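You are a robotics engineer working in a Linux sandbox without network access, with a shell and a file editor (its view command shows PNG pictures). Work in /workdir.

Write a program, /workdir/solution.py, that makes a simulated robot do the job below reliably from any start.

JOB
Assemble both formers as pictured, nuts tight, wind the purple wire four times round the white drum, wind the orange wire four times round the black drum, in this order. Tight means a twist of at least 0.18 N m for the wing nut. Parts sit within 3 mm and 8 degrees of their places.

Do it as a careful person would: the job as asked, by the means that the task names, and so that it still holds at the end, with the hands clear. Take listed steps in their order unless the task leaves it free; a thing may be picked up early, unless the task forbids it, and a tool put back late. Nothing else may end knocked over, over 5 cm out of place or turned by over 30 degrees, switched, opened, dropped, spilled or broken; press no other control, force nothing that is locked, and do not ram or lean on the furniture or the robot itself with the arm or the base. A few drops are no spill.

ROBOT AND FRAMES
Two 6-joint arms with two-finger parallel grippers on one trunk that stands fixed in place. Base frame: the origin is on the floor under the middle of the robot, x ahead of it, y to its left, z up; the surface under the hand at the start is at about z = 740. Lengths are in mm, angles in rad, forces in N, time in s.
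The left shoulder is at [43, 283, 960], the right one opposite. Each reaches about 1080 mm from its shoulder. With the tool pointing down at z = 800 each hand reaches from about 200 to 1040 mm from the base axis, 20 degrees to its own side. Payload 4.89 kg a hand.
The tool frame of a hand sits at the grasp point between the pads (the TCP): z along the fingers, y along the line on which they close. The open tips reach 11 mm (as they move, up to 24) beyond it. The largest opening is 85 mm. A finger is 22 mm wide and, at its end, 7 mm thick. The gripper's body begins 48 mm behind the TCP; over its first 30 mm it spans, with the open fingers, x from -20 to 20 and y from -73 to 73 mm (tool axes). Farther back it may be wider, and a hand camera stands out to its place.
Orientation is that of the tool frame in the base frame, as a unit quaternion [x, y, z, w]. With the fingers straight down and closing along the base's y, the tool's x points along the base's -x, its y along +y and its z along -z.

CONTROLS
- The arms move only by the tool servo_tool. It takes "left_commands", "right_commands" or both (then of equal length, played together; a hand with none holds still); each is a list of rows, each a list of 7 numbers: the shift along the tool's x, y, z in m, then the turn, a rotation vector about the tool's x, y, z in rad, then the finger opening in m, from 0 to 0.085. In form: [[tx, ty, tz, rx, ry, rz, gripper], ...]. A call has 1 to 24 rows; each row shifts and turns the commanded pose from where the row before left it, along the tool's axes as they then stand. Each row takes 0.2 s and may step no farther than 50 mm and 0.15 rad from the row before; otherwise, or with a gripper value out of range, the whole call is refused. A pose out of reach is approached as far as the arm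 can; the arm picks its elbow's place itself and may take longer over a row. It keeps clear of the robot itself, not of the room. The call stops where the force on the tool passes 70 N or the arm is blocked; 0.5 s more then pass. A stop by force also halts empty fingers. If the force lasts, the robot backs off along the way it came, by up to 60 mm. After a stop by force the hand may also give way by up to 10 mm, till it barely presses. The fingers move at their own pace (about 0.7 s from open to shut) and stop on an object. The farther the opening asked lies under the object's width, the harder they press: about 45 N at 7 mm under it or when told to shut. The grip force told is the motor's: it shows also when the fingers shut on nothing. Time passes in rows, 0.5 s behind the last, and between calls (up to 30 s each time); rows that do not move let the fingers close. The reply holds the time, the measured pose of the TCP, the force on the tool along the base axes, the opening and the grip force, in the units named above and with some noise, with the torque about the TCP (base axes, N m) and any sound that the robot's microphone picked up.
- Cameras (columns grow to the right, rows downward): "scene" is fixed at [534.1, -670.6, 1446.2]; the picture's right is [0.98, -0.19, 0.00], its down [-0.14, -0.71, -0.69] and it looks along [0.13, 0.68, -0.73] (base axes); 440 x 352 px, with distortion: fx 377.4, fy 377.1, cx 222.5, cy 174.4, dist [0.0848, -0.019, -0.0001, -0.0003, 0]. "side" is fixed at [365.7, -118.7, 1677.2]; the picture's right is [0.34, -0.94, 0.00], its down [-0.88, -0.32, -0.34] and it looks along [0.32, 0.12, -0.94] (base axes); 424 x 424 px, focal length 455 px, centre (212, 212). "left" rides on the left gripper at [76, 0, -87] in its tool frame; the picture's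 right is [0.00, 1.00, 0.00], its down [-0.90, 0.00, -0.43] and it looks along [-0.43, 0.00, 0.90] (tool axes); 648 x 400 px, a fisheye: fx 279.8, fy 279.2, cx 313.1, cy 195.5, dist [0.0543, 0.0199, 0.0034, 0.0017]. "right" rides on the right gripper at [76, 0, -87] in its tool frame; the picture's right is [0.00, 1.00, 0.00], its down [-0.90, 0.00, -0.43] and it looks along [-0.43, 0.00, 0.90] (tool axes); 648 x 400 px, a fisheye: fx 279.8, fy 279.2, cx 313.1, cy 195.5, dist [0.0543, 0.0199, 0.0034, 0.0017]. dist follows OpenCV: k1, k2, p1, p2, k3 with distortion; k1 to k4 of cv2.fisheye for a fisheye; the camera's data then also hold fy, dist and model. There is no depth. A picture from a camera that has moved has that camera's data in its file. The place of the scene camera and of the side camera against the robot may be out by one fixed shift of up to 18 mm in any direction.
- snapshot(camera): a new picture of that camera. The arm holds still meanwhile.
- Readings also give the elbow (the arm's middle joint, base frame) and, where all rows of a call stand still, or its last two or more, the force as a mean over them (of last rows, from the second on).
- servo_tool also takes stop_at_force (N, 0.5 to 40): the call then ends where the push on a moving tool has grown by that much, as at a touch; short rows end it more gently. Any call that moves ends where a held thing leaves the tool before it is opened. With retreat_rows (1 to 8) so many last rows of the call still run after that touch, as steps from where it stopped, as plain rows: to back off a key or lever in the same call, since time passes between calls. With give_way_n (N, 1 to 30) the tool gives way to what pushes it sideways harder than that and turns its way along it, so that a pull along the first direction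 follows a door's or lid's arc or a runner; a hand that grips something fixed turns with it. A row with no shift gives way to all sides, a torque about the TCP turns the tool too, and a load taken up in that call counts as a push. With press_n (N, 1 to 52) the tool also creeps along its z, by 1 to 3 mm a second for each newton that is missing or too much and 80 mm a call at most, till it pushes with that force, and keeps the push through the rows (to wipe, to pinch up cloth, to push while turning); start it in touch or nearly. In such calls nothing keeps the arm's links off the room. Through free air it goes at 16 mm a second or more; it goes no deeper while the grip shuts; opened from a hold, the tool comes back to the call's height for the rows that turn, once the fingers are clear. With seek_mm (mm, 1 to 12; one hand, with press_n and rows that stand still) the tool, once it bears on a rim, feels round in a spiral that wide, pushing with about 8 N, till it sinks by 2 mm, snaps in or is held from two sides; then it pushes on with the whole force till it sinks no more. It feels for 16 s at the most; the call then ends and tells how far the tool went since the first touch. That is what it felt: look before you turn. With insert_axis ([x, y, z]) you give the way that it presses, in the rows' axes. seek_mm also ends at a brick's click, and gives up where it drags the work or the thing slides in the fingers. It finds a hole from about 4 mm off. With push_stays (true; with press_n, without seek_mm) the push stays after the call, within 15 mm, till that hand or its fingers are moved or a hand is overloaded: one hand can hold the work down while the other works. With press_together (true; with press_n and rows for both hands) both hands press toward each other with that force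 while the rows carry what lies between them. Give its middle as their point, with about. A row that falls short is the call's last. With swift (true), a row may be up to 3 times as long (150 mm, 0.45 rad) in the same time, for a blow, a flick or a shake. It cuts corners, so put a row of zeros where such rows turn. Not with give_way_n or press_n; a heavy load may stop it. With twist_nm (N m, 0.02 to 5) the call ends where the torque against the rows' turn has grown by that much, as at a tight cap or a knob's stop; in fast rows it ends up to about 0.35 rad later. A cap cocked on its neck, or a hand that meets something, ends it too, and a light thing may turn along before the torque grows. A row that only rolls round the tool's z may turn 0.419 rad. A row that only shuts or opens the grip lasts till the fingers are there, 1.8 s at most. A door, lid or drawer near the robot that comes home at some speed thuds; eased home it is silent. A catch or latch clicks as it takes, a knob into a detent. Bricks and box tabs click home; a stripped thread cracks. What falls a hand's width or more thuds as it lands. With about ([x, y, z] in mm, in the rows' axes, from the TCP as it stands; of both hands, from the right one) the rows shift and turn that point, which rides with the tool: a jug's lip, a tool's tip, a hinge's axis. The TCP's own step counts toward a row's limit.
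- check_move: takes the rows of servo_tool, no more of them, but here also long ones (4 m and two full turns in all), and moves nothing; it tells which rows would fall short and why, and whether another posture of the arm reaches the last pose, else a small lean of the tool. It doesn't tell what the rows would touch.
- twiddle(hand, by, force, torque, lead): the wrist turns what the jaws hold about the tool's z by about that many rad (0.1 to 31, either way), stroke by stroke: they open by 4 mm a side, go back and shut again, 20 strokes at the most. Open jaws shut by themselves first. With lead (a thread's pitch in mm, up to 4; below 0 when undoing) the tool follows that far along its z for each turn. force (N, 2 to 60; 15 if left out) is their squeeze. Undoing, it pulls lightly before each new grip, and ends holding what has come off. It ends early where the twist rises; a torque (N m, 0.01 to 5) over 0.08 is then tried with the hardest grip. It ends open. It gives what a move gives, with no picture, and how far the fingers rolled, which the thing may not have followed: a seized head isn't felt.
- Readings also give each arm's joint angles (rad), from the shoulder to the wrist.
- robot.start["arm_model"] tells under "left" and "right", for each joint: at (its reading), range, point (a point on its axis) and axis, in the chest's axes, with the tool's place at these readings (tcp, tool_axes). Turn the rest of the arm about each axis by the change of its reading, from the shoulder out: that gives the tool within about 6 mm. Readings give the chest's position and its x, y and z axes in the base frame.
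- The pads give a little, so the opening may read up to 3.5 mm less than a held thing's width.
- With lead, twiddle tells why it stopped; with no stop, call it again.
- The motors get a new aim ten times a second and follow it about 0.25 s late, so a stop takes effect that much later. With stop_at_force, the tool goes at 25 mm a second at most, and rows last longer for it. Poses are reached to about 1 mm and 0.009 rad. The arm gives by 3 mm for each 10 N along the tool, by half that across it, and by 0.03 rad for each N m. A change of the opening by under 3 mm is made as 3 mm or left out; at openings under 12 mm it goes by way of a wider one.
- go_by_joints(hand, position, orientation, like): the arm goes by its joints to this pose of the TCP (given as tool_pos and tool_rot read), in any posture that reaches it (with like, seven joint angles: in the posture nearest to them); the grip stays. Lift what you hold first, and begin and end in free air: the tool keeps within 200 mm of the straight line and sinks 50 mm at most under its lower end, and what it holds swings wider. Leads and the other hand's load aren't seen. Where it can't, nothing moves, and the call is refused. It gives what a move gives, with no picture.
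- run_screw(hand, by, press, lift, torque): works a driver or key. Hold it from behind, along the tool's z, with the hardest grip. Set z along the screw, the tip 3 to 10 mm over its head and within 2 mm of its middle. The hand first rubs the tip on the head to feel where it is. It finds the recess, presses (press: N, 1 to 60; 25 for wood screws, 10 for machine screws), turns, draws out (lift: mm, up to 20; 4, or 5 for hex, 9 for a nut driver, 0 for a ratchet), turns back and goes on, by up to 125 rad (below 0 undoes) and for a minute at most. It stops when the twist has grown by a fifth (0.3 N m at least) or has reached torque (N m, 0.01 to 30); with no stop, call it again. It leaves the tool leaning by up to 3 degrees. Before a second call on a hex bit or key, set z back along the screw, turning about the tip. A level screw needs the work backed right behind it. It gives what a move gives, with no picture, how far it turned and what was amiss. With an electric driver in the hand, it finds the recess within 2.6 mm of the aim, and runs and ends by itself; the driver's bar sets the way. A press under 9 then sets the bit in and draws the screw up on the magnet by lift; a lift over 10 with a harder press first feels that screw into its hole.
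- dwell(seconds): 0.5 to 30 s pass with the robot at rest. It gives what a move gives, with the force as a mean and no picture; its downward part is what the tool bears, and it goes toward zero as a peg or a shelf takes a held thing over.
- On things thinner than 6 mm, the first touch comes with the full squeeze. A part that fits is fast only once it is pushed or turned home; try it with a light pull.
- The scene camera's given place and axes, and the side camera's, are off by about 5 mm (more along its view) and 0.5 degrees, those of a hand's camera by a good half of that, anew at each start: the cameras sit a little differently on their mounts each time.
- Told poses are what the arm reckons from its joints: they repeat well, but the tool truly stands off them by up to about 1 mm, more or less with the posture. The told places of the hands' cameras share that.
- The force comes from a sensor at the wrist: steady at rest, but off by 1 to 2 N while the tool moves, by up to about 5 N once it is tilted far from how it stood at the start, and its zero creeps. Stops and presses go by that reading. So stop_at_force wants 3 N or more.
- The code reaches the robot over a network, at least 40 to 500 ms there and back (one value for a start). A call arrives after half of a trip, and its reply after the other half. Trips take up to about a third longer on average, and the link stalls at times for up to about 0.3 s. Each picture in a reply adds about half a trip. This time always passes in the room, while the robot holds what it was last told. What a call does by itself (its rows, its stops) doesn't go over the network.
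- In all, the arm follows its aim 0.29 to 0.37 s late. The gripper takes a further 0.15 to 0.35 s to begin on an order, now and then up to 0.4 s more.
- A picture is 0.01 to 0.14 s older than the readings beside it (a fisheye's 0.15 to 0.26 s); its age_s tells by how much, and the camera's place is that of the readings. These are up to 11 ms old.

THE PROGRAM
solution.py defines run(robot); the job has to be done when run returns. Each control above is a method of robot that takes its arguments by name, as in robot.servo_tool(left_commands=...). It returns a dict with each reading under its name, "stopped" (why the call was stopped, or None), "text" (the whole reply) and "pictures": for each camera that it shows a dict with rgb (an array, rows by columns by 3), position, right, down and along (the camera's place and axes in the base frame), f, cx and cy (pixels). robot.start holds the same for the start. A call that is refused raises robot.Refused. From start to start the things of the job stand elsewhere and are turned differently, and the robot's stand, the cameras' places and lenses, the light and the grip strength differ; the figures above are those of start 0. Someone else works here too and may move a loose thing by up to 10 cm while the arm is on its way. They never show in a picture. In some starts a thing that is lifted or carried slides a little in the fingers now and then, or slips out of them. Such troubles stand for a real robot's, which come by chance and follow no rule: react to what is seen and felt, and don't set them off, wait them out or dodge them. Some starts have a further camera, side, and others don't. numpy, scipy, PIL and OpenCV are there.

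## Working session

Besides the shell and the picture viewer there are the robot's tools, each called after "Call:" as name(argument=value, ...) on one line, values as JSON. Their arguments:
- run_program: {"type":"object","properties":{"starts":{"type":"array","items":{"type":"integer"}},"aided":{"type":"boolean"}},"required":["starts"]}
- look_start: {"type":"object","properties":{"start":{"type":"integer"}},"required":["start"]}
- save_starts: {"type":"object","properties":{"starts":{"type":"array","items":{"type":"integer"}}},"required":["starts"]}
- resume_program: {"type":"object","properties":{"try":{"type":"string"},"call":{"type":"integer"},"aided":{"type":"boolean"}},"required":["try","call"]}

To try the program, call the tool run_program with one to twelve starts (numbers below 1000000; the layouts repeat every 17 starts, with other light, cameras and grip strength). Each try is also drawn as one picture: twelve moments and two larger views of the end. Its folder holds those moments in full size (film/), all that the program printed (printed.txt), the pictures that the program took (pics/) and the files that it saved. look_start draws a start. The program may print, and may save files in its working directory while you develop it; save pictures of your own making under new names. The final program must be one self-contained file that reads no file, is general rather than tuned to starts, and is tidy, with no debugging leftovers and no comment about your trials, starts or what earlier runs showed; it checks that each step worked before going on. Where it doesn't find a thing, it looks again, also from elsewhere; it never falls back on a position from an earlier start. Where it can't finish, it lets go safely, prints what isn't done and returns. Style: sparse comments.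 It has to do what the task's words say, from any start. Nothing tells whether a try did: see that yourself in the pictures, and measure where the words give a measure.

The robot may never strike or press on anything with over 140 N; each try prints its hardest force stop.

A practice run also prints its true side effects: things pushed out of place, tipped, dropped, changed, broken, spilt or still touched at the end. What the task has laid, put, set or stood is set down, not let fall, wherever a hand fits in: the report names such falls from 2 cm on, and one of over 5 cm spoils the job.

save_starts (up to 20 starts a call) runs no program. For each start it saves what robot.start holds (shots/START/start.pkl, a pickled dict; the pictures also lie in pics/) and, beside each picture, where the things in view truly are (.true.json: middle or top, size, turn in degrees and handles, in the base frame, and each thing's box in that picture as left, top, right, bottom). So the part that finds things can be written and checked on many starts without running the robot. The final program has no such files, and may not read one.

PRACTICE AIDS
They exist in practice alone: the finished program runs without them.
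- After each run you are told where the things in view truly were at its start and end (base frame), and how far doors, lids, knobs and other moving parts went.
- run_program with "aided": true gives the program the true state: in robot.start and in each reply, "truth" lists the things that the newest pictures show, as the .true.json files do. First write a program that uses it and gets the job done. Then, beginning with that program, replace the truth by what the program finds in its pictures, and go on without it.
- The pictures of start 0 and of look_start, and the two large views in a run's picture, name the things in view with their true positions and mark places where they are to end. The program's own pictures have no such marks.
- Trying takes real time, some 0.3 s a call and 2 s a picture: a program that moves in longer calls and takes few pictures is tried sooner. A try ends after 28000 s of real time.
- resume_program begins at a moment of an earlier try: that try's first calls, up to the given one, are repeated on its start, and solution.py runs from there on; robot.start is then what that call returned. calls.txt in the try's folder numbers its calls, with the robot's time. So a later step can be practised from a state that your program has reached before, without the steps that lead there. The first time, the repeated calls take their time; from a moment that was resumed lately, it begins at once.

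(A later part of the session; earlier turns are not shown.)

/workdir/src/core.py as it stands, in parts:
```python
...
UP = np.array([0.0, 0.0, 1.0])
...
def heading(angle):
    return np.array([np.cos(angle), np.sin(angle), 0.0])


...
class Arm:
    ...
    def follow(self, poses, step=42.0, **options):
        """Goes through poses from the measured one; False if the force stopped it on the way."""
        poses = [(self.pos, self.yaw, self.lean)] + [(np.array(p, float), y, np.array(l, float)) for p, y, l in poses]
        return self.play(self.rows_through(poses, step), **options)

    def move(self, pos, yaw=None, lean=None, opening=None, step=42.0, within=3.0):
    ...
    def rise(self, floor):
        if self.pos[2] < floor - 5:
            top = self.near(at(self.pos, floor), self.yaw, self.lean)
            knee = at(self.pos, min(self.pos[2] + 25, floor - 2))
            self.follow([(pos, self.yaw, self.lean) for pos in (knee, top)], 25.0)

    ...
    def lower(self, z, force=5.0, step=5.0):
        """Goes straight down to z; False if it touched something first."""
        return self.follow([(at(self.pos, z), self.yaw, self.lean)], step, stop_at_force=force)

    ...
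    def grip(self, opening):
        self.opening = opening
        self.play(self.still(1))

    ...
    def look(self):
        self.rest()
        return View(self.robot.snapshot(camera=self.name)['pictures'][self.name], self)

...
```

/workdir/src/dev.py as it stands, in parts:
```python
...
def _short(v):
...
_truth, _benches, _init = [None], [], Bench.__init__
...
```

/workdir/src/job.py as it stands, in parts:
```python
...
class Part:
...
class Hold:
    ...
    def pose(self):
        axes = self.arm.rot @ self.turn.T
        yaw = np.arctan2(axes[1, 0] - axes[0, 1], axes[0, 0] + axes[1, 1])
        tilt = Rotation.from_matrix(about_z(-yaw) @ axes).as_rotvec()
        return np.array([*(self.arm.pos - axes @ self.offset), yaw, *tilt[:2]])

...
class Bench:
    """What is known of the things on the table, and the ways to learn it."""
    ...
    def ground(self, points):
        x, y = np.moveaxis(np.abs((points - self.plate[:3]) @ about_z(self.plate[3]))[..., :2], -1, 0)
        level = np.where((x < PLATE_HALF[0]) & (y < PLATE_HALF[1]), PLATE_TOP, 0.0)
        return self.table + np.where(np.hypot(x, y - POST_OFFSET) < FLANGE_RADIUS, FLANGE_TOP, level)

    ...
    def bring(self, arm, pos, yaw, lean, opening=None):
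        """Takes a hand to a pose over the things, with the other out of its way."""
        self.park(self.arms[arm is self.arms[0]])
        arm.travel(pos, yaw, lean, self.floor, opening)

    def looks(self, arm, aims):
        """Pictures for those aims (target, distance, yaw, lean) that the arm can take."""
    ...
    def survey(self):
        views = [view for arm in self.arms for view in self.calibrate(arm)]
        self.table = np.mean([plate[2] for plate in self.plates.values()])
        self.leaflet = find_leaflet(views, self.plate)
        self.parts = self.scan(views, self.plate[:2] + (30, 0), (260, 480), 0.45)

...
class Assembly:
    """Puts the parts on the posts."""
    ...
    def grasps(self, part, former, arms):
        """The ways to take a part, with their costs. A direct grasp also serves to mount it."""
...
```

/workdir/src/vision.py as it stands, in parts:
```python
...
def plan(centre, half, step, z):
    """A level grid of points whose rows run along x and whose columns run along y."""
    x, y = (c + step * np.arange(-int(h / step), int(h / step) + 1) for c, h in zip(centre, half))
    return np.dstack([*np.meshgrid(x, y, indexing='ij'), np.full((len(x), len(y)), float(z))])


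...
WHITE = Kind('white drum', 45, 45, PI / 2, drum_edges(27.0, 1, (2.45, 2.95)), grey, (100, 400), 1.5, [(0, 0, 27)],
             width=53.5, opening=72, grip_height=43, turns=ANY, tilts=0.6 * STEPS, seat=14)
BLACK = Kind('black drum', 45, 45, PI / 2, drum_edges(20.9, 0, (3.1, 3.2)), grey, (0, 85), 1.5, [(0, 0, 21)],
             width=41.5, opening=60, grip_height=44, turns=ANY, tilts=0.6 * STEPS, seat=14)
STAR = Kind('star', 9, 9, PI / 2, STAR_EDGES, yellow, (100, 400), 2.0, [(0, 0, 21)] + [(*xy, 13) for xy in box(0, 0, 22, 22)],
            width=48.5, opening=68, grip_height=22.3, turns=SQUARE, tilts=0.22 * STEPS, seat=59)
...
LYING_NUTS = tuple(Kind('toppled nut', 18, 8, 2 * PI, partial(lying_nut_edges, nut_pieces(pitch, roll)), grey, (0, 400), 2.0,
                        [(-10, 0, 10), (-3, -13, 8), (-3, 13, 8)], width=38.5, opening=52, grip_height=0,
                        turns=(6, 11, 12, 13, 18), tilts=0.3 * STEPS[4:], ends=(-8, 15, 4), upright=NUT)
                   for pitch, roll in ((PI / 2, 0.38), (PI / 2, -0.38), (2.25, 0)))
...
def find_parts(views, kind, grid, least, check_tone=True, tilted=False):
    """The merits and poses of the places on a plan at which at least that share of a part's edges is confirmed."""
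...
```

```bash
cd /workdir && sed -n 420,760p src/job.py; cat slip.py; cat mk.py
```

```text
    def put_on(self, former):
        bench, kind = self.bench, self.hold.kind
        plate = bench.plates[self.hold.arm]
        yaws = plate[3] + (np.arange(24) * PI / 12 if kind is NUT else np.arange(4) * PI / 2)
        yaw = self.best_stand([bench.post(former) + kind.seat * UP], yaws, kind.opening, PI / 2 * (kind is NUT))[1]
        for nudge in (0.0, 0.03, -0.03):
            post = self.over_post(former, yaw + nudge)
            if self.slide_on(post[2] + (NUT_START if kind is NUT else kind.seat)):
                break
        else:
            raise Trouble('the %s would not go on the post' % kind.name)
        if kind is NUT:
            self.screw(self.hold.arm, post, NUT_START)
        else:
            self.let_go(kind.opening)

    def start_thread(self, arm):
        """Half a turn under a light push. Gives the stud's axis, and whether a light pull shows the thread has caught."""
        before, down = arm.pos, -UP @ arm.rot
        rows = [[*(down * (PITCH / 2 + 1.2) / 24000), *(down * PI / 24), arm.opening / 1000]] * 24
        arm.play(rows, about=[(self.hold.pose()[:3] - arm.pos) @ arm.rot[:, 0], 0, 0])
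        axis, height = (before + arm.pos) / 2, arm.pos[2]
        caught = not arm.lower(height + 5, force=6.0, step=2.5)
        if not caught:
            arm.lower(height - 3, force=4.0, step=2.5)
        return axis, caught

    def regrip(self, arm, axis, foot, yaw):
        arm.opening = 50.0
        arm.play(arm.still(1) + arm.roll(arm.yaw - yaw, 0.4))
        arm.move(at(axis, foot + 28.5), yaw, (0, 0), within=1.2)
        zero = arm.twist
        arm.grip(NUT.width - SQUEEZE)
        if abs(arm.gap - NUT.width) > 3.5:
            arm.grip(50.0)
            raise Trouble('the nut was not found on the stud')
        self.hold = Hold(arm, NUT, np.array([*at(axis, foot), yaw, 0, 0]))
        return zero

    def stroke(self, arm, zero, pace):
        """Half a turn of the nut, in small steps once it bears; True if it is tight."""
        end, torque = arm.yaw - PI, 0.0
        while arm.yaw > end + 0.05 or (torque > 0.12 and arm.yaw > end - 1.0):
            if torque > 0.12 or not arm.play(arm.roll(arm.yaw - end, pace), twist_nm=0.14):
                arm.play(arm.roll(0.09, pace) + arm.still(3))
            torque = arm.twist - zero
            if torque > TIGHT:
                return True
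        return False

    def screw(self, arm, post, height):
        """Turns the held nut, which stands at that height on the stud, until it is tight, and lets it go."""
        start = arm.yaw
        try:
            for _ in range(4):
                axis, caught = self.start_thread(arm) if height > NUT.seat + 3 else (arm.pos, True)
                if caught:
                    break
                self.regrip(arm, axis, post[2] + height, start)
            else:
                raise Trouble('the nut did not catch on the thread')
            for half_turns in range(1, 18):
                free = max(height - NUT.seat - half_turns * PITCH / 2, 0.0)
                zero = self.regrip(arm, axis, post[2] + NUT.seat + free, start)
                if self.stroke(arm, zero, 0.4 if free > 1.5 else 0.14):
                    return
            raise Trouble('the nut did not get tight')
        finally:
            self.let_go(50.0)

    def resume_screwing(self, arm, former, pose):
        post = self.bench.post(former, self.bench.plates[arm])
        yaw = arm.pan(post) + PI / 2 + wrap(pose[3] - arm.pan(post) - PI / 2, PI)
        arm.move(arm.pos, yaw, (0, 0), 50.0)
        self.regrip(arm, pose[:2], pose[2], yaw)
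        self.screw(arm, post, pose[2] - post[2])

    def on_post(self, arm, kind, former):
        """The pose in which a picture from above shows the part on the post, or None."""
        bench = self.bench
        post, yaw = bench.post(former, bench.plates[arm]), bench.plates[arm][3]
        for turn in (0.0, 1.2 * np.sign(arm.pan(post) - arm.yaw)):
            bench.bring(arm, at(post, bench.floor), arm.yaw + turn, (0, 0), min(kind.opening + 18, 85.0))
            view, fits = arm.look(), []
            for height in (kind.seat, NUT_START if kind is NUT else SHOULDER):
                pose = np.array([*post + height * UP, yaw, 0, 0])
                if kind is NUT:
                    pose[3] = wing_yaw([view], pose)
                slack = 0.1 * (height > kind.seat and kind is not NUT)
                seen, share = refine([view], kind, pose, (2.5 + 20 * slack, 1.5, 1), (1 + 20 * slack, 1 + 20 * slack, 3, 0.1, slack, slack))
                fits.append((share * (np.abs(seen - pose)[:3].max() < 4.5), seen))
            share, seen = max(fits, key=lambda item: item[0])
            if share > 0.42:
                return seen
        return None

    def fetch(self, kind, former):
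        """Takes a part in a grasp that serves to mount it, by way of the plate if need be."""
        for _ in range(5):
            if self.take(self.choose(kind, former), former).direct:
                return
            self.set_down(self.bench.hands(former)[0])
        raise Trouble('the %s could not be taken the right way' % kind.name)

    def mount(self, kind, former):
        bench, arm, seen = self.bench, None, None
        for _ in range(14):
            try:
                if seen is None:
                    self.fetch(kind, former)
                    self.put_on(former)
                else:
                    self.resume_screwing(arm, former, seen)
                finished = True
            except Trouble as trouble:
                print('Trying again:', trouble)
                finished = False
                self.recover(former)
            arm = next((arm for arm in bench.arms if np.linalg.norm((arm.pos - bench.post(former))[:2]) < 30), None)
            seen = arm and self.on_post(arm, kind, former)
            if seen is not None and seen[2] < bench.table + kind.seat + 4.5 and (finished or kind is not NUT):
                former.mounted.append(kind)
                return
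            if seen is not None and kind is not NUT:
                bench.parts.append(Part(kind, seen))
                seen = None
        raise Trouble('the %s could not be put on the %s former' % (kind.name, former.name))

    def recover(self, former):
        """Leaves both hands empty and above the things."""
        for arm in self.bench.arms:
            arm.rest()
            arm.rise(self.bench.floor)
        if self.holding():
            try:
                self.set_down(self.bench.hands(former)[0])
            except Trouble as trouble:
                print('Trying again:', trouble)
        if self.holding():
            self.hold.arm.lower(self.bench.table)
            self.let_go(min(self.hold.arm.gap + 14, 85.0))
            self.bench.parts.clear()
        if self.hold is not None or len(self.tried) > 1:
            self.bench.parts.clear()
        self.hold = None

    def holding(self):
        return self.hold is not None and self.hold.arm.gap > self.hold.arm.opening + 2.5


class Winding:
    """Winds one wire. The far hand lifts it by its finger tips and offers the end to the near hand, which carries it round."""

    def __init__(self, bench, former):
        self.bench, self.former = bench, former
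        self.winder, self.helper = bench.hands(former)
        self.side = self.winder.side
        self.post = bench.post(former, bench.plates[self.winder])
        self.meeting = self.post + (-153, -60 * self.side, 85)
        self.turn, self.snags, self.bearing = 0.0, 0, None

    def line_near(self, view, centre, half):
        lines = wire_ends(view, self.former.colour, plan(centre, half, 1.0, self.bench.table + 1))
        return min(lines, key=lambda line: np.linalg.norm((line[0] - centre)[:2]), default=None)

    def find_end(self):
        for x, y, distance in ((-60, 80, 380), (-130, 0, 300), (0, 200, 400)):
            for view in self.bench.looks(self.winder, [(self.post[:2] + (x, y * self.side), distance, 0.0)]):
                line = self.line_near(view, self.post + (-130, 0, 0), (260, 400))
                if line is not None:
                    return line
        raise Trouble('no end of the %s wire was found' % self.former.wire)

    def pinch_pose(self, arm, line):
        way = line[32] - line[20]
        pan = arm.pan(line[26])
        return at(line[26], self.bench.table + 28), pan + wrap(np.arctan2(way[1], way[0]) - pan)

    def pinch(self, arm, line):
        """Takes the wire off the table, 52 mm from its end."""
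        bench = self.bench
        for _ in range(3):
            pos, yaw = self.pinch_pose(arm, line)
            bench.bring(arm, at(pos, bench.table + 110), yaw, (0, 0), 85.0)
            before, line = line, self.line_near(arm.look(), line[0], (170, 170))
            if line is None:
                raise Trouble('the end of the %s wire is not where it was' % self.former.wire)
            if np.linalg.norm(line[0] - before[0]) < 10:
                break
        pos, yaw = self.pinch_pose(arm, line)
        arm.move(pos + 14 * UP, yaw, (0, 0), 14.0, within=1.0)
        if not arm.lower(pos[2] + 2) or arm.lower(pos[2] - 9, force=3.0, step=1.0):
            raise Trouble('the table was not felt where the wire lies')
        arm.follow([(arm.pos - 1.5 * UP, arm.yaw, arm.lean)])
        arm.grip(0.0)

    def draw_closer(self, line):
        """The near hand drags the end to where the far hand reaches it."""
        arm = self.winder
        self.pinch(arm, line)
        shift = -45 * heading(arm.yaw)
        arm.follow([(arm.pos + 3 * UP, arm.yaw, arm.lean), (arm.pos + 3 * UP + shift, arm.yaw, arm.lean)], 10.0)
        arm.grip(20.0)

    def hand_over(self, line):
        bench, winder, helper, side = self.bench, self.winder, self.helper, self.side
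        self.pinch(helper, line)
        yaw = -rad(68) * side
        way, lean = heading(yaw), rad(62) * heading(yaw)[:2]
        halfway = self.post + (-135, -5 * side, 50), (2 * helper.yaw + yaw) / 3, (0, 0)
        helper.follow([halfway, (self.meeting + 23 * UP, yaw, (0, 0))], 20.0)
        helper.move(self.meeting + 23 * UP, yaw, (0, 0), within=1.5)
        if not shows_wire(helper.look(), self.former.colour, self.meeting - 16 * way, self.meeting - 38 * way):
            raise Trouble('the end of the %s wire does not stick out of the fingers' % self.former.wire)
        winder.move(self.meeting - 210 * way + 80 * UP, yaw, 0.8 * lean, 30.0, within=10.0)
        winder.move(self.meeting - 100 * way + 10 * UP, yaw, lean)
        winder.move(self.meeting - 42 * way + 4 * UP, yaw, lean, within=1.5)
        winder.grip(0.0)
        helper.grip(25.0)
        helper.move(helper.pos + 80 * UP)
        bench.park(helper)

    def orbit(self, turn):
        radius = np.interp(turn, [0, 0.3, LAST_TURN - 0.4, LAST_TURN], [104, 92, 92, 76])
        return self.post + radius * heading(PI + 2 * PI * turn * self.side) + 64 * UP

    def advance(self, by, rows):
        """Carries the end on by a part of a turn, or back; False if the wire pulls too hard."""
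        arm, turns = self.winder, self.turn + np.linspace(0, by, rows + 1)
        if not arm.play(arm.rows_through([(self.orbit(turn), *self.bearing) for turn in turns], 42.0)):
            raise Trouble('the %s hand was stopped: %s' % (arm.name, arm.stopped))
        self.turn += by
        return np.linalg.norm(arm.force) < 18

    def wind_to(self, goal):
        """The turns on the drum slide as the wire is drawn in. Where they bind, easing off frees them."""
        while self.turn < goal - 1e-6:
            by, rows = (0.5, 16) if self.turn < 1.5 else (1 / 16, 8 if self.snags else 4)
            if not self.advance(min(by, goal - self.turn), rows):
                self.snags += 1
                if self.snags > 12:
                    raise Trouble('the %s wire does not slide round the drum' % self.former.wire)
                self.advance(-(1 + self.snags % 3) / 16, 6)

    def check_lead(self):
        """Checks that the wire runs straight from the finger tips to the drum."""
        arm, radius = self.winder, self.former.drum.width / 2 + 1
        view = arm.look()
        tips = arm.pos + 27 * arm.rot[:, 2]
        spoke = at(tips - self.post, 0)
        length = np.linalg.norm(spoke)
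        way = about_z(-self.side * np.arccos(radius / length)) @ spoke * radius / length - spoke
        if not shows_wire(view, self.former.colour, tips + 0.1 * way, tips + 0.4 * way):
            raise Trouble('the %s wire is not in the fingers' % self.former.wire)

    def carry_round(self):
        arm, yaw = self.winder, -rad(20) * self.side
        outward = arm.outward(self.post)
        leans = [tilt * outward for tilt in np.arange(0, 0.4, 0.04)]
        self.bearing = yaw, next((lean for lean in leans if arm.reaches(self.post + at(96 * outward, 64), yaw, lean)), leans[-1])
        self.turn = 0.06
        arm.follow([(self.post + (-123, -50 * self.side, 110), *self.bearing), (self.orbit(self.turn), *self.bearing)], 30.0)
        arm.move(self.orbit(self.turn), *self.bearing)
        for goal in np.arange(0.58, LAST_TURN):
            self.wind_to(goal)
            self.check_lead()
        self.wind_to(LAST_TURN)
        arm.move(arm.pos - 12 * UP)

    def let_go(self):
        for arm in self.bench.arms:
            if arm.opening < 20:
                arm.grip(24.0)
            arm.rise(self.bench.floor)

    def check_coil(self):
        """Checks that the wire still lies round the drum with the hand clear."""
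        pan, radius = self.winder.pan(self.post), self.former.drum.width / 2 + 2
        for yaw in (pan, pan - 0.9, pan + 0.9):
            for view in self.bench.looks(self.winder, [(self.post[:2], 260, yaw, 0.5 * heading(yaw)[:2])]):
                ends = [self.post + radius * heading(yaw + PI + off) + 28 * UP for off in (-0.7, 0.7)]
                if shows_wire(view, self.former.colour, *ends):
                    return
        raise Trouble('the %s wire is not seen on its drum' % self.former.wire)

    def end_in_reach(self):
        for _ in range(4):
            line = self.find_end()
            pos, yaw = self.pinch_pose(self.helper, line)
            if self.helper.reaches(pos, yaw) and self.helper.reaches(at(pos, self.bench.table + 110), yaw):
                return line
            self.draw_closer(line)
        raise Trouble('the end of the %s wire is out of reach' % self.former.wire)

    def run(self):
        for _ in range(5):
            try:
                self.hand_over(self.end_in_reach())
                self.carry_round()
                break
            except Trouble as trouble:
                if self.turn > 0.6:
                    raise
                print('Trying again:', trouble)
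            finally:
                self.let_go()
        else:
            raise Trouble('the %s wire could not be taken up' % self.former.wire)
        self.check_coil()
        self.bench.looks(self.winder, [(self.post[:2], 260, self.winder.pan(self.post), (0, 0))])  # DEV


def run(robot):
    bench = Bench(robot)
    assembly = Assembly(bench)
    steps = [('finding the parts', bench.survey)]
    for kinds in ((WHITE, BLACK), (STAR, STAR), (NUT, NUT)):
        steps += [('the %s of the %s former' % (kind.name, former.name), partial(assembly.mount, kind, former))
                  for kind, former in zip(kinds, bench.formers)]
    steps += [('winding the %s wire' % former.wire, lambda former=former: Winding(bench, former).run()) for former in bench.formers]
    for index, (name, step) in enumerate(steps):
        try:
            step()
        except (Trouble, robot.Refused) as trouble:
            print('Stopped:', trouble)
            print('Not done:', '; '.join(name for name, _ in steps[index:]))
            break
    for arm in bench.arms:
        bench.park(arm)


# dev: lets held parts drop at random
import random
_asm, _ainit = [], Assembly.__init__


def _amade(self, bench):
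    _asm.append(self)
    _ainit(self, bench)


Assembly.__init__ = _amade
_get, _dropped = _Spy.__getattr__, {}


def _slippy(self, name):
    call = _get(self, name)
    if name != 'servo_tool':
        return call

    def servo(**k):
        hold = _asm[0].hold if _asm else None
        key = next(a for a in k if a.endswith('commands'))
        rows = k[key]
        mount = [m for m in _stack if m == 'mount']
        if hold is not None and 'screw' not in _stack and 'let_go' not in _stack and 'recover' not in _stack and 'press_n' not in k and key.startswith(hold.arm.name):
            n = sum(len(f.mounted) for f in _asm[0].bench.formers)
            if _dropped.get(n, 0) < DROPS[n] and len(rows) > 1 and random.random() < 0.6:
                _dropped[n] = _dropped.get(n, 0) + 1
                k[key] = rows[:random.randint(max(1, len(rows) // 3), len(rows))]
                call(**k)
                g = rows[-1][6]
                spin = hold.kind is not STAR and hold.arm.pos[2] > 790 and hold.arm.lean @ hold.arm.lean < 0.01 and random.random() < 0.3
                if spin:
                    call(**{key: [[0, 0, 0, 0, 0.12, 0, g]] * 4})
                call(**{key: [[0, 0, 0, 0, 0, 0, min(g + 0.016, 0.085)]]})
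                r = dict(call(**{key: [[0, 0, 0.0, 0, -0.12, 0, min(g + 0.016, 0.085)]] * (4 * spin) + [[0, 0, -0.04, 0, 0, 0, min(g + 0.016, 0.085)], [0, 0, 0, 0, 0, 0, g], [0, 0, 0, 0, 0, 0, g], [0, 0, 0, 0, 0, 0, g]]}))
                r['stopped'] = 'the held thing left the tool'
                print('DROP', hold.kind.name, r[hold.arm.name + '_tool_pos'], '/'.join(_stack))
                return r
        return call(**k)
    return servo


_Spy.__getattr__ = _slippy
DROPS = [2, 2, 1, 1, 2, 2]
"""mk.py [final | nowind | RUN DONE]"""
import sys,pickle,numpy as np,subprocess
a=sys.argv[1:]
s=''.join(open('src/%s.py'%n).read() for n in ('core','vision','job'))
if a[:1]!=['final']:
    s+=open('src/dev.py').read()
    if a[:1]==['nowind']: s+='\nWinding.run = lambda self: None\n'
    elif a:
        S=pickle.load(open('runs/%s/shots.pkl'%a[0],'rb')); known={}
        for arm in ('left','right'):
            d=[d for d in S if d['arm']==arm][-1]; p,q=d['post']
            known[arm]=[[*map(float,(p+q)/2),float(np.arctan2(*(p-q)[1::-1])-np.pi/2),0,0],d['error'].tolist(),d['table_colour'].tolist()]
        s+='\n_resume(%r, %s)\n'%(known,a[1])
        if a[2:]: s+=open(a[2]).read()
open('solution.py','w').write(s); compile(s,'s','exec')
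```

```bash
cd /workdir && cat src/dev.py dat.py lg.sh sh.py z.py; ls runs | tail -20
```

```text
# ---- development only ----
import pickle, time, traceback
_run, _shots, _now = run, [], [0.0]
_log = open('log.txt', 'w')
np.set_printoptions(precision=2, suppress=True, linewidth=200)


def _short(v):
    if isinstance(v, (Kind, Former, Arm)):
        return v.name
    if isinstance(v, Part):
        return '%s%s' % (v.kind.name, v.pose[:4])
    if isinstance(v, Grasp):
        return 'G(%s %s yaw %.2f lean %s open %.0f direct %s)' % (v.arm.name, v.pos, v.yaw, v.lean, v.opening, v.direct)
    if isinstance(v, np.ndarray):
        return str(v) if v.size < 8 else 'arr%s%s' % (v.shape, v[0])
    if isinstance(v, (list, tuple)):
        return '[' + ', '.join(_short(x) for x in v[:8]) + ']'
    if isinstance(v, float):
        return '%.2f' % v
    if isinstance(v, View):
        return 'view'
    return str(v)[:60]


_stack = []


def _trace(owner, *names):
    for name in names:
        f = owner[name] if isinstance(owner, dict) else getattr(owner, name, None)
        if f is None:
            continue

        def g(*a, _f=f, _n=name, **k):
            pad = '  ' * len(_stack)
            print('%6.1f %s> %s(%s)' % (_now[0], pad, _n, ', '.join(_short(x) for x in a[0 if isinstance(owner, dict) else 1:])), file=_log, flush=True)
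            _stack.append(_n)
            try:
                r = _f(*a, **k)
            except Exception as e:
                print('%6.1f %s! %s: %r' % (_now[0], pad, _n, e), file=_log, flush=True)
                raise
            finally:
                _stack.pop()
            if r is not None:
                print('%6.1f %s< %s = %s' % (_now[0], pad, _n, _short(r)), file=_log, flush=True)
            return r
        if isinstance(owner, dict):
            owner[name] = g
        else:
            setattr(owner, name, g)


for _c in (Bench, Assembly, Winding):
    _trace(_c, *[n for n, f in vars(_c).items() if callable(f) and not n.startswith('__')
                 and n not in ('post', 'hands', 'ground', 'clearance', 'room', 'park', 'bring', 'grasps', 'wide_aims', 'orbit', 'turn', 'pinch_pose', 'looks', 'advance', 'holding', 'apart')])
_look, _refine = Arm.look, refine


def _looked(arm):
    view = _look(arm)
    view.tag, view.arm, view.time, view.truth = '/'.join(_stack), arm.name, _now[0], _truth[0]
    d = {k: v for k, v in vars(view).items() if k not in ('tone', 'clear')}
    d.update(rgb=view.rgb.astype(np.uint8), table_colour=arm.table_colour, error=arm.camera_error, post=[b.post(f, b.plates[arm]) for b in _benches if arm in b.plates for f in b.formers])
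    _shots.append(d)
    print('%6.1f        picture %d' % (_now[0], len(_shots) - 1), file=_log, flush=True)
    return view


def refine(views, kind, pose, *a, **k):
    r = _refine(views, kind, pose, *a, **k)
    if _stack and _stack[-1] in ('look_in_hand', 'on_post'):
        print('              fit', kind.name, 'from', pose, 'by', r[0] - pose, 'share %.2f' % r[1], file=_log, flush=True)
    return r


Arm.look = _looked
_truth, _benches, _init = [None], [], Bench.__init__


def _made(self, robot):
    _benches.append(self)
    _init(self, robot)


Bench.__init__ = _made


class _Spy:
    def __init__(self, robot):
        self._r, self.start, self.Refused, self._n = robot, robot.start, robot.Refused, 0

    def __getattr__(self, name):
        def call(**k):
            r = getattr(self._r, name)(**k)
            self._n += 1
            _truth[0] = r.get('truth', _truth[0])
            if 'time_s' in r and name != 'snapshot':
                _now[0] = r['time_s']
                hands = [h for h in ('left', 'right') if h + '_commands' in k or k.get('hand') == h] or [_last[0]]
                _last[0] = hands[0]
                for h in hands:
                    opts = {a: b for a, b in k.items() if not a.endswith('commands') and a not in ('insert_axis', 'seconds')}
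                    print('%6.1f          #%d %s %s%s %s -> %s gap %.1f F %s tz %.2f %s %s' % (
                        _now[0], self._n, h[0], name[:5], len(k.get(h + '_commands', ())) or '', opts or '', np.array(r[h + '_tool_pos']), r[h + '_finger_gap'],
                        np.array(r[h + '_force']), r[h + '_ft_torque'][2], (r.get('stopped') or '')[:70], ' '.join(l for l in r['text'].split('\n') if 'reach' in l or 'heard' in l or 'sound' in l)[:260]), file=_log, flush=True)
            return r
        return call


_last = ['left']


def _resume(known, done):
    def survey(self):
        for arm in self.arms:
            self.plates[arm], arm.camera_error, arm.table_colour = map(np.array, known[arm.name])
            arm.opening = arm.gap if arm.gap > 1 else 0.0
        self.table = np.mean([plate[2] for plate in self.plates.values()])
        self.leaflet = self.plate[0] + 225
    mount, count, wind = Assembly.mount, [0], Winding.run

    def skip(self, kind, former):
        count[0] += 1
        if count[0] > done:
            return mount(self, kind, former)
        former.mounted.append(kind)

    def skip_wind(self):
        count[0] += 1
        if count[0] > done:
            wind(self)
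    Bench.survey, Assembly.mount, Winding.run = survey, skip, skip_wind


def run(robot):
    try:
        _run(_Spy(robot))
    except Exception:
        traceback.print_exc()
    print('ended at %.0f s' % _now[0])
    pickle.dump(_shots, open('shots.pkl', 'wb'))
    _log.close()
import pickle, glob, types, numpy as np, cv2
from geo import save
def source(*names):
    g={"__name__":"__main__"}
    exec(compile(''.join(open('src/%s.py'%n).read() for n in names),'sol','exec'),g); return g
def views(g,f):
    out=[]
    for d in pickle.load(open(f,'rb')):
        arm=types.SimpleNamespace(pos=d['pos'],rot=d['rot'],gap=d['gap'],camera_error=np.zeros(6),table_colour=np.full(3,125.))
        v=g['View'](d['pic'],arm); v.tag=d['tag']; v.arm=d['arm']; v.truth=d.get('truth'); out.append(v)
    return out
def show(v,mask=True):
    im=v.rgb.astype(np.uint8).copy()
    if mask: cv2.drawContours(im,cv2.findContours(v.clear,cv2.RETR_LIST,cv2.CHAIN_APPROX_SIMPLE)[0],-1,(255,0,0),1)
    cv2.putText(im,v.arm[0]+' '+v.tag,(4,16),0,0.6,(255,255,0),1); return im
FS=sorted(glob.glob('runs/02[23]_start*/data.pkl'),key=lambda f:int(f.split('start')[1].split('/')[0]))
def num(f): return int(f.split('start')[1].split('/')[0])
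def grid(c,hx,hy,res,z):
    x=np.arange(-hx,hx,res); y=np.arange(-hy,hy,res)
    P=np.zeros((len(x),len(y),3)); P[...,0]=c[0]-x[:,None]; P[...,1]=c[1]-y[None]; P[...,2]=z; return P
def u8(a): return np.clip(a,0,255).astype(np.uint8)
def target(v):
    name=v.tag[6:]; d=np.array([0,np.sin(0.0),0])
    c=[t for t in v.truth if t['name']==name]
    want=v.centre+[0,-70]
    return min(c,key=lambda t:np.linalg.norm(v.project(np.array(t['centre'],float))-want)) if c else None

def ready(g,f):
    cal=pickle.load(open('cal.pkl','rb')); V=views(g,f)
    for arm in ('left','right'):
        W=[v for v in V if v.arm==arm]; pose,err=cal[num(f),arm]
        c,ok=W[0].sample(g['plan'](pose,(150,330),5,740)); col=np.median(c[ok],0)
        for v in W: v.correct(err); v.balance(col); v.plate=pose
    return V

def shots(g,run):
    out=[]
    for d in pickle.load(open('runs/%s/shots.pkl'%run,'rb')):
        v=g['View'].__new__(g['View']); v.__dict__.update(d); v.rgb=v.rgb.astype(np.float32)
        v.clear=v._clear_of_hand(); v.balance(d['table_colour']); out.append(v)
    for v in out:
        last=[w for w in out if w.arm==v.arm][-1]
        v.correct(last.error); v.balance(last.table_colour); v.post=last.post
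    return out

def raw(run): return pickle.load(open('runs/%s/shots.pkl'%run,'rb'))
def view(g,D,i):
    d=D[i]; last=[w for w in D if w['arm']==d['arm']][-1]
    v=g['View'].__new__(g['View']); v.__dict__.update(d); v.rgb=v.rgb.astype(np.float32)
    v.correct(last['error']); v.clear=v._clear_of_hand(); v.balance(last['table_colour']); v.post=last['post']; return v
#!/bin/sh
# compact log: steps, troubles, stops
grep -E '> (mount|set_down|put_on|search|recover|run|pinch|hand_over|carry_round|draw_closer)|< (take|scan|choose)|!|left the tool|passed its' runs/$1/log.txt | cut -c1-${2:-170}
import sys,pickle,numpy as np,cv2
from PIL import Image
def load(run): return pickle.load(open('runs/%s/shots.pkl'%run,'rb'))
if __name__=='__main__':
    run,cols,scale=sys.argv[1],int(sys.argv[2]),float(sys.argv[3]); S=load(run); ims=[]
    for i in map(int,sys.argv[4:]):
        im=cv2.resize(S[i]['rgb'],None,fx=scale,fy=scale,interpolation=cv2.INTER_CUBIC)
        cv2.putText(im,'%d %s %s'%(i,S[i]['arm'][0],S[i]['tag'].split('/')[-1]),(4,18),0,0.6,(255,255,0),1); ims.append(im)
    while len(ims)%cols: ims.append(0*ims[0])
    Image.fromarray(np.vstack([np.hstack(ims[i:i+cols]) for i in range(0,len(ims),cols)])).save('v/a.png')
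"""z.py RUN idx...: zoom on the nearest post"""
import sys
from dat import *
from PIL import Image
g=source('core','vision','job'); V=shots(g,sys.argv[1]); ims=[]
for i in map(int,sys.argv[2:]):
    v=V[i]; P=[v.project(np.array(p)+[0,0,35]) for p in v.post]
    c=min(P,key=lambda p:np.linalg.norm(p-v.centre+[0,60]))
    M=np.array([[1/3,0,c[0]-85],[0,1/3,c[1]-85]])
    im=cv2.warpAffine(u8(v.rgb*1.2),M,(510,510),flags=cv2.INTER_CUBIC|cv2.WARP_INVERSE_MAP)
    cv2.putText(im,str(i),(4,18),0,0.6,(255,255,0),1); ims.append(im)
while len(ims)%3: ims.append(0*ims[0])
Image.fromarray(np.vstack([np.hstack(ims[i:i+3]) for i in range(0,len(ims),3)])).save('v/b.png')
034_start25
034_start26
034_start27
034_start28
034_start29
034_start30
034_start31
034_start32
035_start18
035_start20
035_start24
035_start27
036_start18
036_start20
036_start24
036_start27
037_start23
037_start27
037_start29
037_start31
```

```bash
cd /workdir && grep -n -E 'toppled nut' runs/037_start23/log.txt | cut -c1-200 | head -30; sed -n '/#44[0-9] /,/#47[5-9] /p' runs/037_start23/log.txt | cut -c1-210 | head -80; cat runs/037_start23/printed.txt | tail -30
```

```text
758: 930.6         < scan = [nut[ 705.44 -126.89  739.97    0.32], toppled nut[686.24  56.08 739.97   2.82]]
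759: 930.6     < choose = toppled nut[686.24  56.08 739.97   2.82]
760: 930.6     > take(toppled nut[686.24  56.08 739.97   2.82], large)
761: 930.6       > best_grasp(toppled nut[686.24  56.08 739.97   2.82], large, [left, right])
765: 956.6       > look_closely(left, toppled nut[686.24  56.08 739.97   2.82])
771: 957.8       > best_grasp(toppled nut[685.12  55.48 739.97   2.87], large, [left])
778: 971.9     ! take: Trouble('the toppled nut was not gripped well')
779: 971.9   ! fetch: Trouble('the toppled nut was not gripped well')
786: 976.5     < choose = toppled nut[685.12  55.48 739.97   2.87]
787: 976.5     > take(toppled nut[685.12  55.48 739.97   2.87], large)
788: 976.5       > best_grasp(toppled nut[685.12  55.48 739.97   2.87], large, [left, right])
791: 978.1       > look_closely(left, toppled nut[685.12  55.48 739.97   2.87])
797: 979.3       > best_grasp(toppled nut[683.69  52.3  739.97   2.97], large, [left])
804: 993.2     ! take: Trouble('the toppled nut was not gripped well')
805: 993.2   ! fetch: Trouble('the toppled nut was not gripped well')
845:1044.2         < scan = [nut[ 705.26 -126.85  739.97    0.32], toppled nut[689.01  31.47 739.97   3.65]]
846:1044.2     < choose = toppled nut[689.01  31.47 739.97   3.65]
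847:1044.2     > take(toppled nut[689.01  31.47 739.97   3.65], large)
848:1044.2       > best_grasp(toppled nut[689.01  31.47 739.97   3.65], large, [left, right])
851:1063.9       > look_closely(right, toppled nut[689.01  31.47 739.97   3.65])
857:1065.1       > best_grasp(toppled nut[688.18  32.24 739.97   3.55], large, [right])
865:1080.1     ! take: Trouble('the toppled nut was not gripped well')
866:1080.1   ! fetch: Trouble('the toppled nut was not gripped well')
906:1130.7         < scan = [nut[ 705.41 -126.84  739.97    0.32], toppled nut[687.79  38.16 739.97   3.46]]
907:1130.7     < choose = toppled nut[687.79  38.16 739.97   3.46]
908:1130.7     > take(toppled nut[687.79  38.16 739.97   3.46], large)
909:1130.7       > best_grasp(toppled nut[687.79  38.16 739.97   3.46], large, [left, right])
913:1159.1       > look_closely(right, toppled nut[687.79  38.16 739.97   3.46])
919:1160.3       > best_grasp(toppled nut[687.05  39.17 739.97   3.34], large, [right])
926:1175.8     ! take: Trouble('the toppled nut was not gripped well')
 926.4          #440 r dwell  -> [ 905.7 -328.9 1005.1] gap 85.0 F [-0.1  1.3  0.4] tz -0.04  
 926.4        picture 104
 929.4          #442 r servo8  -> [818.9 -19.8 946.7] gap 85.0 F [-0.1  0.5  0.1] tz 0.00  
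 930.6          #443 r dwell  -> [819.  -20.1 947. ] gap 85.0 F [-0.1  0.5  0.6] tz 0.00  
 930.6        picture 105
 930.6         > scan([view, view, view, view, view, view, view, view], [786.62, -25.46], [243.00, 560], 0.37)
 930.6         < scan = [nut[ 705.44 -126.89  739.97    0.32], toppled nut[686.24  56.08 739.97   2.82]]
 930.6     < choose = toppled nut[686.24  56.08 739.97   2.82]
 930.6     > take(toppled nut[686.24  56.08 739.97   2.82], large)
 930.6       > best_grasp(toppled nut[686.24  56.08 739.97   2.82], large, [left, right])
 930.6       < best_grasp = G(left [686.24  56.08 763.59] yaw -0.32 lean [0. 0.] open 52 direct False)
 953.3          #445 r servo14  -> [ 431.8 -431.7 1019.6] gap 85.0 F [0.3 0.8 0.9] tz 0.00  
 956.6          #446 l servo12  -> [685.   56.2 888.5] gap 85.0 F [-0.3 -0.3  1.4] tz -0.02  
 956.6       > look_closely(left, toppled nut[686.24  56.08 739.97   2.82])
 957.8          #447 l dwell  -> [685.   56.5 888.5] gap 85.0 F [-0.2  0.   0.6] tz -0.01  
 957.8        picture 106
 957.8         > scan([view], [686.24  56.08 739.97   2.82   0.     0.  ], [135, 135], 0.62)
 957.8         < scan = [nut[756.24  -5.87 747.97   1.58]]
 957.8       < look_closely = True
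 957.8       > best_grasp(toppled nut[685.12  55.48 739.97   2.87], large, [left])
 957.8       < best_grasp = G(left [685.12  55.48 763.59] yaw -0.28 lean [0. 0.] open 52 direct False)
 960.5          #449 l servo1  -> [685.2  55.7 889.8] gap 52.5 F [-0.5  0.4  0.5] tz -0.01  
 966.4          #450 l servo22 {'stop_at_force': 5} -> [685.6  55.5 762.8] gap 52.5 F [ 0.2 -0.1  0.6] tz -0.02  
 968.4          #451 l servo6 {'stop_at_force': 3.0} -> [685.7  55.6 760.5] gap 52.5 F [0.  0.1 1.3] tz 0.00 stopped in row 6 (left hand): the force on the tool changed by as much 
 970.0          #452 l servo1  -> [686.1  55.8 763.1] gap 32.5 F [-0.1 -0.1  6.3] tz -0.01  
 971.9          #453 l servo1  -> [686.1  55.8 763.2] gap 52.5 F [0.3 0.1 0.6] tz -0.02  
 971.9     ! take: Trouble('the toppled nut was not gripped well')
 971.9   ! fetch: Trouble('the toppled nut was not gripped well')
 971.9   > recover(large)
 973.1          #454 l dwell  -> [686.1  55.8 763.3] gap 52.5 F [ 0.3 -0.1  0.8] tz -0.03  
 975.2          #455 l servo6  -> [685.9  55.7 887.4] gap 52.5 F [ 0.2 -0.6  0.6] tz -0.01  
 976.5          #456 l dwell  -> [685.9  55.6 887.1] gap 52.5 F [ 0.1 -0.1  0.7] tz -0.02  
 976.5   > fetch(nut, large)
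 976.5     > choose(nut, large)
 976.5     < choose = toppled nut[685.12  55.48 739.97   2.87]
 976.5     > take(toppled nut[685.12  55.48 739.97   2.87], large)
 976.5       > best_grasp(toppled nut[685.12  55.48 739.97   2.87], large, [left, right])
 976.5       < best_grasp = G(left [678.69  57.31 765.83] yaw -0.28 lean [ 0.29 -0.08] open 52 direct False)
 978.1          #457 l servo3  -> [678.7  57.5 889.5] gap 85.0 F [-1.3  0.1  0.9] tz 0.00  
 978.1       > look_closely(left, toppled nut[685.12  55.48 739.97   2.87])
 979.3          #458 l dwell  -> [678.7  57.6 889.2] gap 85.0 F [-1.5  0.1  0.9] tz 0.00  
 979.3        picture 107
 979.3         > scan([view], [685.12  55.48 739.97   2.87   0.     0.  ], [135, 135], 0.62)
 979.3         < scan = []
 979.3       < look_closely = True
 979.3       > best_grasp(toppled nut[683.69  52.3  739.97   2.97], large, [left])
 979.3       < best_grasp = G(left [678.72  53.16 765.48] yaw -0.17 lean [ 0.22 -0.04] open 52 direct False)
 981.9          #460 l servo1  -> [678.8  53.9 890.4] gap 52.5 F [-1.3  0.3  0.6] tz -0.01  
 987.7          #461 l servo22 {'stop_at_force': 5} -> [679.4  53.1 765.7] gap 52.5 F [-1.1  0.   0.6] tz 0.01  
 989.7          #462 l servo7 {'stop_at_force': 3.0} -> [679.8  53.3 762.3] gap 52.5 F [-0.9  0.   0.7] tz 0.00 stopped in row 6 (left hand): the force on the tool changed by as much 
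 991.3          #463 l servo1  -> [679.7  52.8 765. ] gap 32.5 F [-1.1 -0.6  5.6] tz -0.02  
 993.2          #464 l servo1  -> [679.6  52.8 765. ] gap 52.5 F [-0.8  0.1  0. ] tz -0.01  
 993.2     ! take: Trouble('the toppled nut was not gripped well')
 993.2   ! fetch: Trouble('the toppled nut was not gripped well')
 993.2   > recover(large)
 994.5          #465 l dwell  -> [679.7  52.8 765.1] gap 52.5 F [-1.   0.  -0.1] tz 0.00  
 996.4          #466 l servo5  -> [679.2  53.2 887.2] gap 52.5 F [-0.9  0.3  0.4] tz -0.01  
 997.6          #467 l dwell  -> [679.1  53.2 887.1] gap 52.5 F [-0.8  0.   0.5] tz 0.01  
 997.6   > fetch(nut, large)
 997.6     > choose(nut, large)
 997.6       > search()
1000.0          #468 l servo7  -> [ 907.1  124.4 1005.1] gap 85.0 F [-0.8 -0.1  1.2] tz 0.01  
1001.2          #469 l dwell  -> [ 907.3  124.8 1004.3] gap 85.0 F [-1.2  0.   0.6] tz -0.01  
1001.2        picture 108
1003.5          #471 l servo5  -> [ 727.2   85.5 1005.7] gap 85.0 F [-0.2  0.5  0.9] tz -0.03  
1004.8          #472 l dwell  -> [ 727.7   85.4 1006. ] gap 85.0 F [-0.1  0.3  1. ] tz -0.02  
1004.8        picture 109
1007.0          #474 l servo5  -> [ 729.4  274.6 1007.5] gap 85.0 F [ 0.  -0.4  0.9] tz -0.01  
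1008.3          #475 l dwell  -> [ 729.4  274.4 1007.2] gap 85.0 F [ 0.2 -0.3  0.9] tz -0.01  
DROP star [798.3, -21.6, 833.8] mount/fetch/set_down/carry
Trying again: what the left hand held slipped out
DROP star [804.6, -134.8, 872.3] mount/put_on/slide_on
Trying again: what the right hand held slipped out
DROP nut [755.6, -13.0, 843.5] mount/fetch/set_down/carry
Trying again: what the right hand held slipped out
DROP nut [782.6, 28.4, 891.1] mount/put_on/over_post/carry
Trying again: what the left hand held slipped out
Trying again: the toppled nut was not gripped well
Trying again: the toppled nut was not gripped well
Trying again: the toppled nut was not gripped well
Trying again: the toppled nut was not gripped well
DROP nut [753.8, -131.1, 903.1] mount/put_on/over_post/carry
Trying again: what the right hand held slipped out
Trying again: no nut was found
Trying again: the nut is not where it was
Trying again: the nut is not where it was
Trying again: the nut is not where it was
Trying again: no nut was found
Trying again: no hand can take the nut
Trying again: the nut is not where it was
Trying again: the nut is not where it was
Trying again: the nut is not where it was
Trying again: no hand can take the nut
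Trying again: no hand can take the nut
Trying again: no nut was found
Trying again: no nut was found
Stopped: the nut could not be put on the small former
Not done: the nut of the small former; winding the purple wire; winding the orange wire
ended at 2408 s
```

```bash
cd /workdir && cat zt.py; cat x2.py | head -60; cat n2.py | head -50
```

```text
"""zt.py RUN idx...: zoom on the tips"""
import sys
from dat import *
from PIL import Image
import sh
S=sh.load(sys.argv[1]); ims=[]
for i in map(int,sys.argv[2:]):
    M=np.array([[1/3.5,0,313-55],[0,1/3.5,230-55]])
    im=cv2.warpAffine(u8(255*(S[i]['rgb']/255.)**0.6),M,(385,385),flags=cv2.INTER_CUBIC|cv2.WARP_INVERSE_MAP)
    cv2.putText(im,str(i),(4,18),0,0.6,(255,255,0),1); ims.append(im)
while len(ims)%4: ims.append(0*ims[0])
Image.fromarray(np.vstack([np.hstack(ims[i:i+4]) for i in range(0,len(ims),4)])).save('v/b.png')


class _Orb:
    def __init__(self, w, t, r, h, yaw):
        self.w, self.arm, self.s, self.yaw = w, w.winder, np.array([t, r, h], float), yaw

    def go(self, dt=0.0, r=None, h=None, n=4, **k):
        goal = np.array([self.s[0] + dt, self.s[1] if r is None else r, self.s[2] if h is None else h])
        poses = [(self.w.orbit(*(self.s + (goal - self.s) * f)), self.yaw, np.zeros(2)) for f in np.linspace(0, 1, n + 1)]
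        ok = self.arm.play(self.arm.rows_through(poses, 49.0), **k)
        self.s = goal
        f = np.linalg.norm(self.arm.force)
        print('t %.3f r %.0f h %.0f  F %.1f %s' % (*self.s, f, self.arm.stopped[:40]), flush=True)
        return f


def _side_view(bench, arm, post, a, d=190, tilt=1.0):
    pose = arm.viewpoint(post + 35 * UP, d, a, tilt * heading(a)[:2])
    arm.move(at(pose[0], 980), pose[1], 0.5 * pose[2], 85.0, within=10); arm.move(*pose, 85.0, within=5)
    arm.look()


def _run(robot):
    bench = Bench(robot); bench.survey()
    w = Winding(bench, bench.formers[0]); arm = w.winder
    o = _Orb(w, 0.055 + 88 / 32, 96, 64, -rad(20))
    back = 0
    o.go(-1 / 8, n=4)
    while o.s[0] < 3.6 and back < 5:
        if o.go(1 / 32, n=4) > 22:
            back += 1
            arm.rest(); print('rest', arm.force)
            o.go(-back / 8, n=4 * back)
    arm.look()
from n1 import *
def corners(views,grid):
    maps=[]
    for v in views:
        values,seen=v.sample(grid,logt(v)); u,w=np.gradient(cv2.GaussianBlur(values,(0,0),0.8)); s=np.hypot(u,w)+0.06
        a,b,c=(cv2.GaussianBlur(p*q/s**2,(0,0),4) for p,q in ((u,u),(w,w),(u,w)))
        maps.append(np.where(cv2.erode(seen.astype(np.uint8),np.ones((13,13)))>0,a+b-np.hypot(a-b,2*c),np.nan))
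    return np.ma.median(np.ma.masked_invalid(maps),0).filled(0)
for run,S,C,t in DATA:
    c=np.array(t['centre'],float); mid=np.mean(S[0].post,0)
    grid=plan(mid[:2]+(-18,0),(242,560),2.0,740); on=(np.abs(grid-mid)[...,:2]<PLATE_HALF).all(2); grid[on,2]=748
    for p in S[0].post: grid[np.linalg.norm((grid-p)[...,:2],axis=2)<49.3,2]=754
    E=corners(S,grid+8*UP); P=peaks(E,0.01,15,30)
    d=[np.linalg.norm((grid[p]-c)[:2]) for p in P]; i=int(np.argmin(d))
    print(run,'rank',i,'dist %.0f E %.3f'%(d[i],E[P[i]]),[(*(grid[p]-mid)[:2].round().astype(int).tolist(),round(float(E[p]),2)) for p in P[:12]])
    if len(sys.argv)>1:
        L=[]
        for p in P[:14]:
            if not showing(S,grid[p]+8*UP): continue
            views,res=best_rest(S,grid[p]); sc,r,pose=res[0]
            q,share,_=fit(views,grey,partial(cast_edges,RESTS[r]),pose,np.array([3,3,0,.15,0,0]),(2,1.5,1)); L.append((share*sc,share,sc,(q[:2]-mid[:2]).round(),np.linalg.norm(q[:2]-c[:2])<12))
        print('    ',['%.2f/%.2f %s%s'%(l[1],l[2],l[3],'*'*int(l[4])) for l in sorted(L,key=lambda l:-l[0])[:4]])
```

```bash
cd /workdir && cat > x3.py <<'E'


def _find(bench, arm, near):
    pan = arm.pan(near)
    views = bench.looks(arm, [(near[:2], 220, pan + t, 0.25 * heading(pan + t)[:2]) for t in (-1.0, 0.0, 1.0)])
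    found = []
    for kind in LYING_NUTS:
        grid = plan(near, (70, 70), 2.0, bench.table)
        grid[..., 2] = bench.ground(grid)
        found += [(m, Part(kind, p)) for m, p in find_parts(views, kind, grid, 0.4)]
    m, part = max(found, key=lambda i: i[0])
    print('found', LYING_NUTS.index(part.kind), part.pose, 'merit %.2f' % m, [(t['name'], t['centre']) for t in _truth[0] or [] if 'nut' in t['name']])
    return part


def _run(robot):
    bench = Bench(robot); bench.survey()
    for f, ks in zip(bench.formers, ((WHITE, STAR), (BLACK, STAR))): f.mounted = list(ks)
    asm, arm = Assembly(bench), bench.arms[0]
    near = np.array([685.0, 55.5, 740])
    for steps in ((44, 39, 35, 30, 24, 12), (12,), (36,)):
        part = _find(bench, arm, near); near = part.pose[:3]
        bench.parts = [part]
        grasp = min((o for o in asm.grasps(part, bench.formers[0], [arm]) if not o[1].by_ends), key=lambda o: o[0])[1]
        print(_short(grasp))
        bench.bring(arm, grasp.hover, grasp.yaw, grasp.lean, grasp.opening)
        arm.follow([(pos, grasp.yaw, grasp.lean) for pos in (grasp.pos + 25 * UP, grasp.pos)], 6.0, stop_at_force=5)
        arm.lower(grasp.pos[2] - 6, force=3.0, step=1.0)
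        arm.look()
        for s in steps:
            arm.grip(s); arm.look()
            print('  told', s, 'gap', arm.gap, 'z', arm.pos[2], 'F', arm.force, 'picture', len(_shots) - 1)
        z = arm.pos[2]
        arm.move(arm.pos + 25 * UP, step=8); arm.look()
        print('  lifted gap', arm.gap, 'picture', len(_shots) - 1)
        arm.lower(z - 3, force=3.0, step=2.0)
        arm.grip(52); arm.rise(bench.floor)
E
python mk.py 037_start23 4 x3.py && echo ok
```

```text
ok
```

Call:
resume_program(try="037_start23", call=448, aided=true)

```text
start 23: the program ran to its end; ended at 1009 s after 33 calls; force stops 0; side effects: none; picture: runs/038_start23/film.png
truly, at the start (base frame, mm): white drum middle [960.0, -16.0, 762.0], turned 121.0 degrees; keeper star middle [952.0, 141.0, 744.0], turned 23.0 degrees; black drum middle [884.0, 44.0, 762.0], turned -174.0 degrees; keeper star middle [924.0, -126.0, 744.0], turned -56.0 degrees; wing nut middle [731.0, -7.0, 750.0], turned -67.0 degrees; wing nut middle [705.0, -127.0, 750.0], turned 18.0 degrees; purple wire middle [759.0, 285.0, 741.0]; orange wire middle [762.0, -333.0, 741.0]
truly, at the end (base frame, mm): white drum middle [803.0, 84.0, 777.0], turned -180.0 degrees; keeper star middle [803.0, 85.0, 804.0], turned 0.0 degrees; black drum middle [802.0, -136.0, 777.0], turned 180.0 degrees; keeper star middle [803.0, -135.0, 804.0], turned -89.0 degrees; wing nut middle [735.0, 39.0, 748.0], turned 62.0 degrees; wing nut middle [705.0, -127.0, 750.0], turned 18.0 degrees; purple wire middle [759.0, 285.0, 741.0]; orange wire middle [762.0, -333.0, 741.0]; former leaflet middle [1128.0, -8.0, 873.0], turned -89.0 degrees
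found 0 [686.36  56.64 739.84   2.79   0.     0.  ] merit 0.31 [('wing nut', [691.0, 54.0, 748.0]), ('wing nut', [705.0, -127.0, 750.0])]
G(left [686.36  56.64 763.46] yaw -0.35 lean [0. 0.] open 52 direct False)
  told 44 gap 44.4 z 761.8 F [0.2 0.8 3.8] picture 4
  told 39 gap 39.5 z 762.3 F [-0.9  1.   5.6] picture 5
  told 35 gap 31.8 z 763.2 F [-0.4  0.3  7.2] picture 6
  told 30 gap 27.3 z 763.5 F [-1.4  0.8  8.4] picture 7
Traceback (most recent call last):
  File "solution.py", line 1575, in run
    _run(_Spy(robot))
    ~~~~^^^^^^^^^^^^^
  File "solution.py", line 1613, in _run
    arm.grip(s); arm.look()
    ~~~~~~~~^^^
  File "solution.py", line 233, in grip
    self.play(self.still(1))
    ~~~~~~~~~^^^^^^^^^^^^^^^
  File "solution.py", line 171, in play
    raise Trouble('what the %s hand held slipped out' % self.name)
<run_path>.Trouble: what the left hand held slipped out
ended at 1009 s
```

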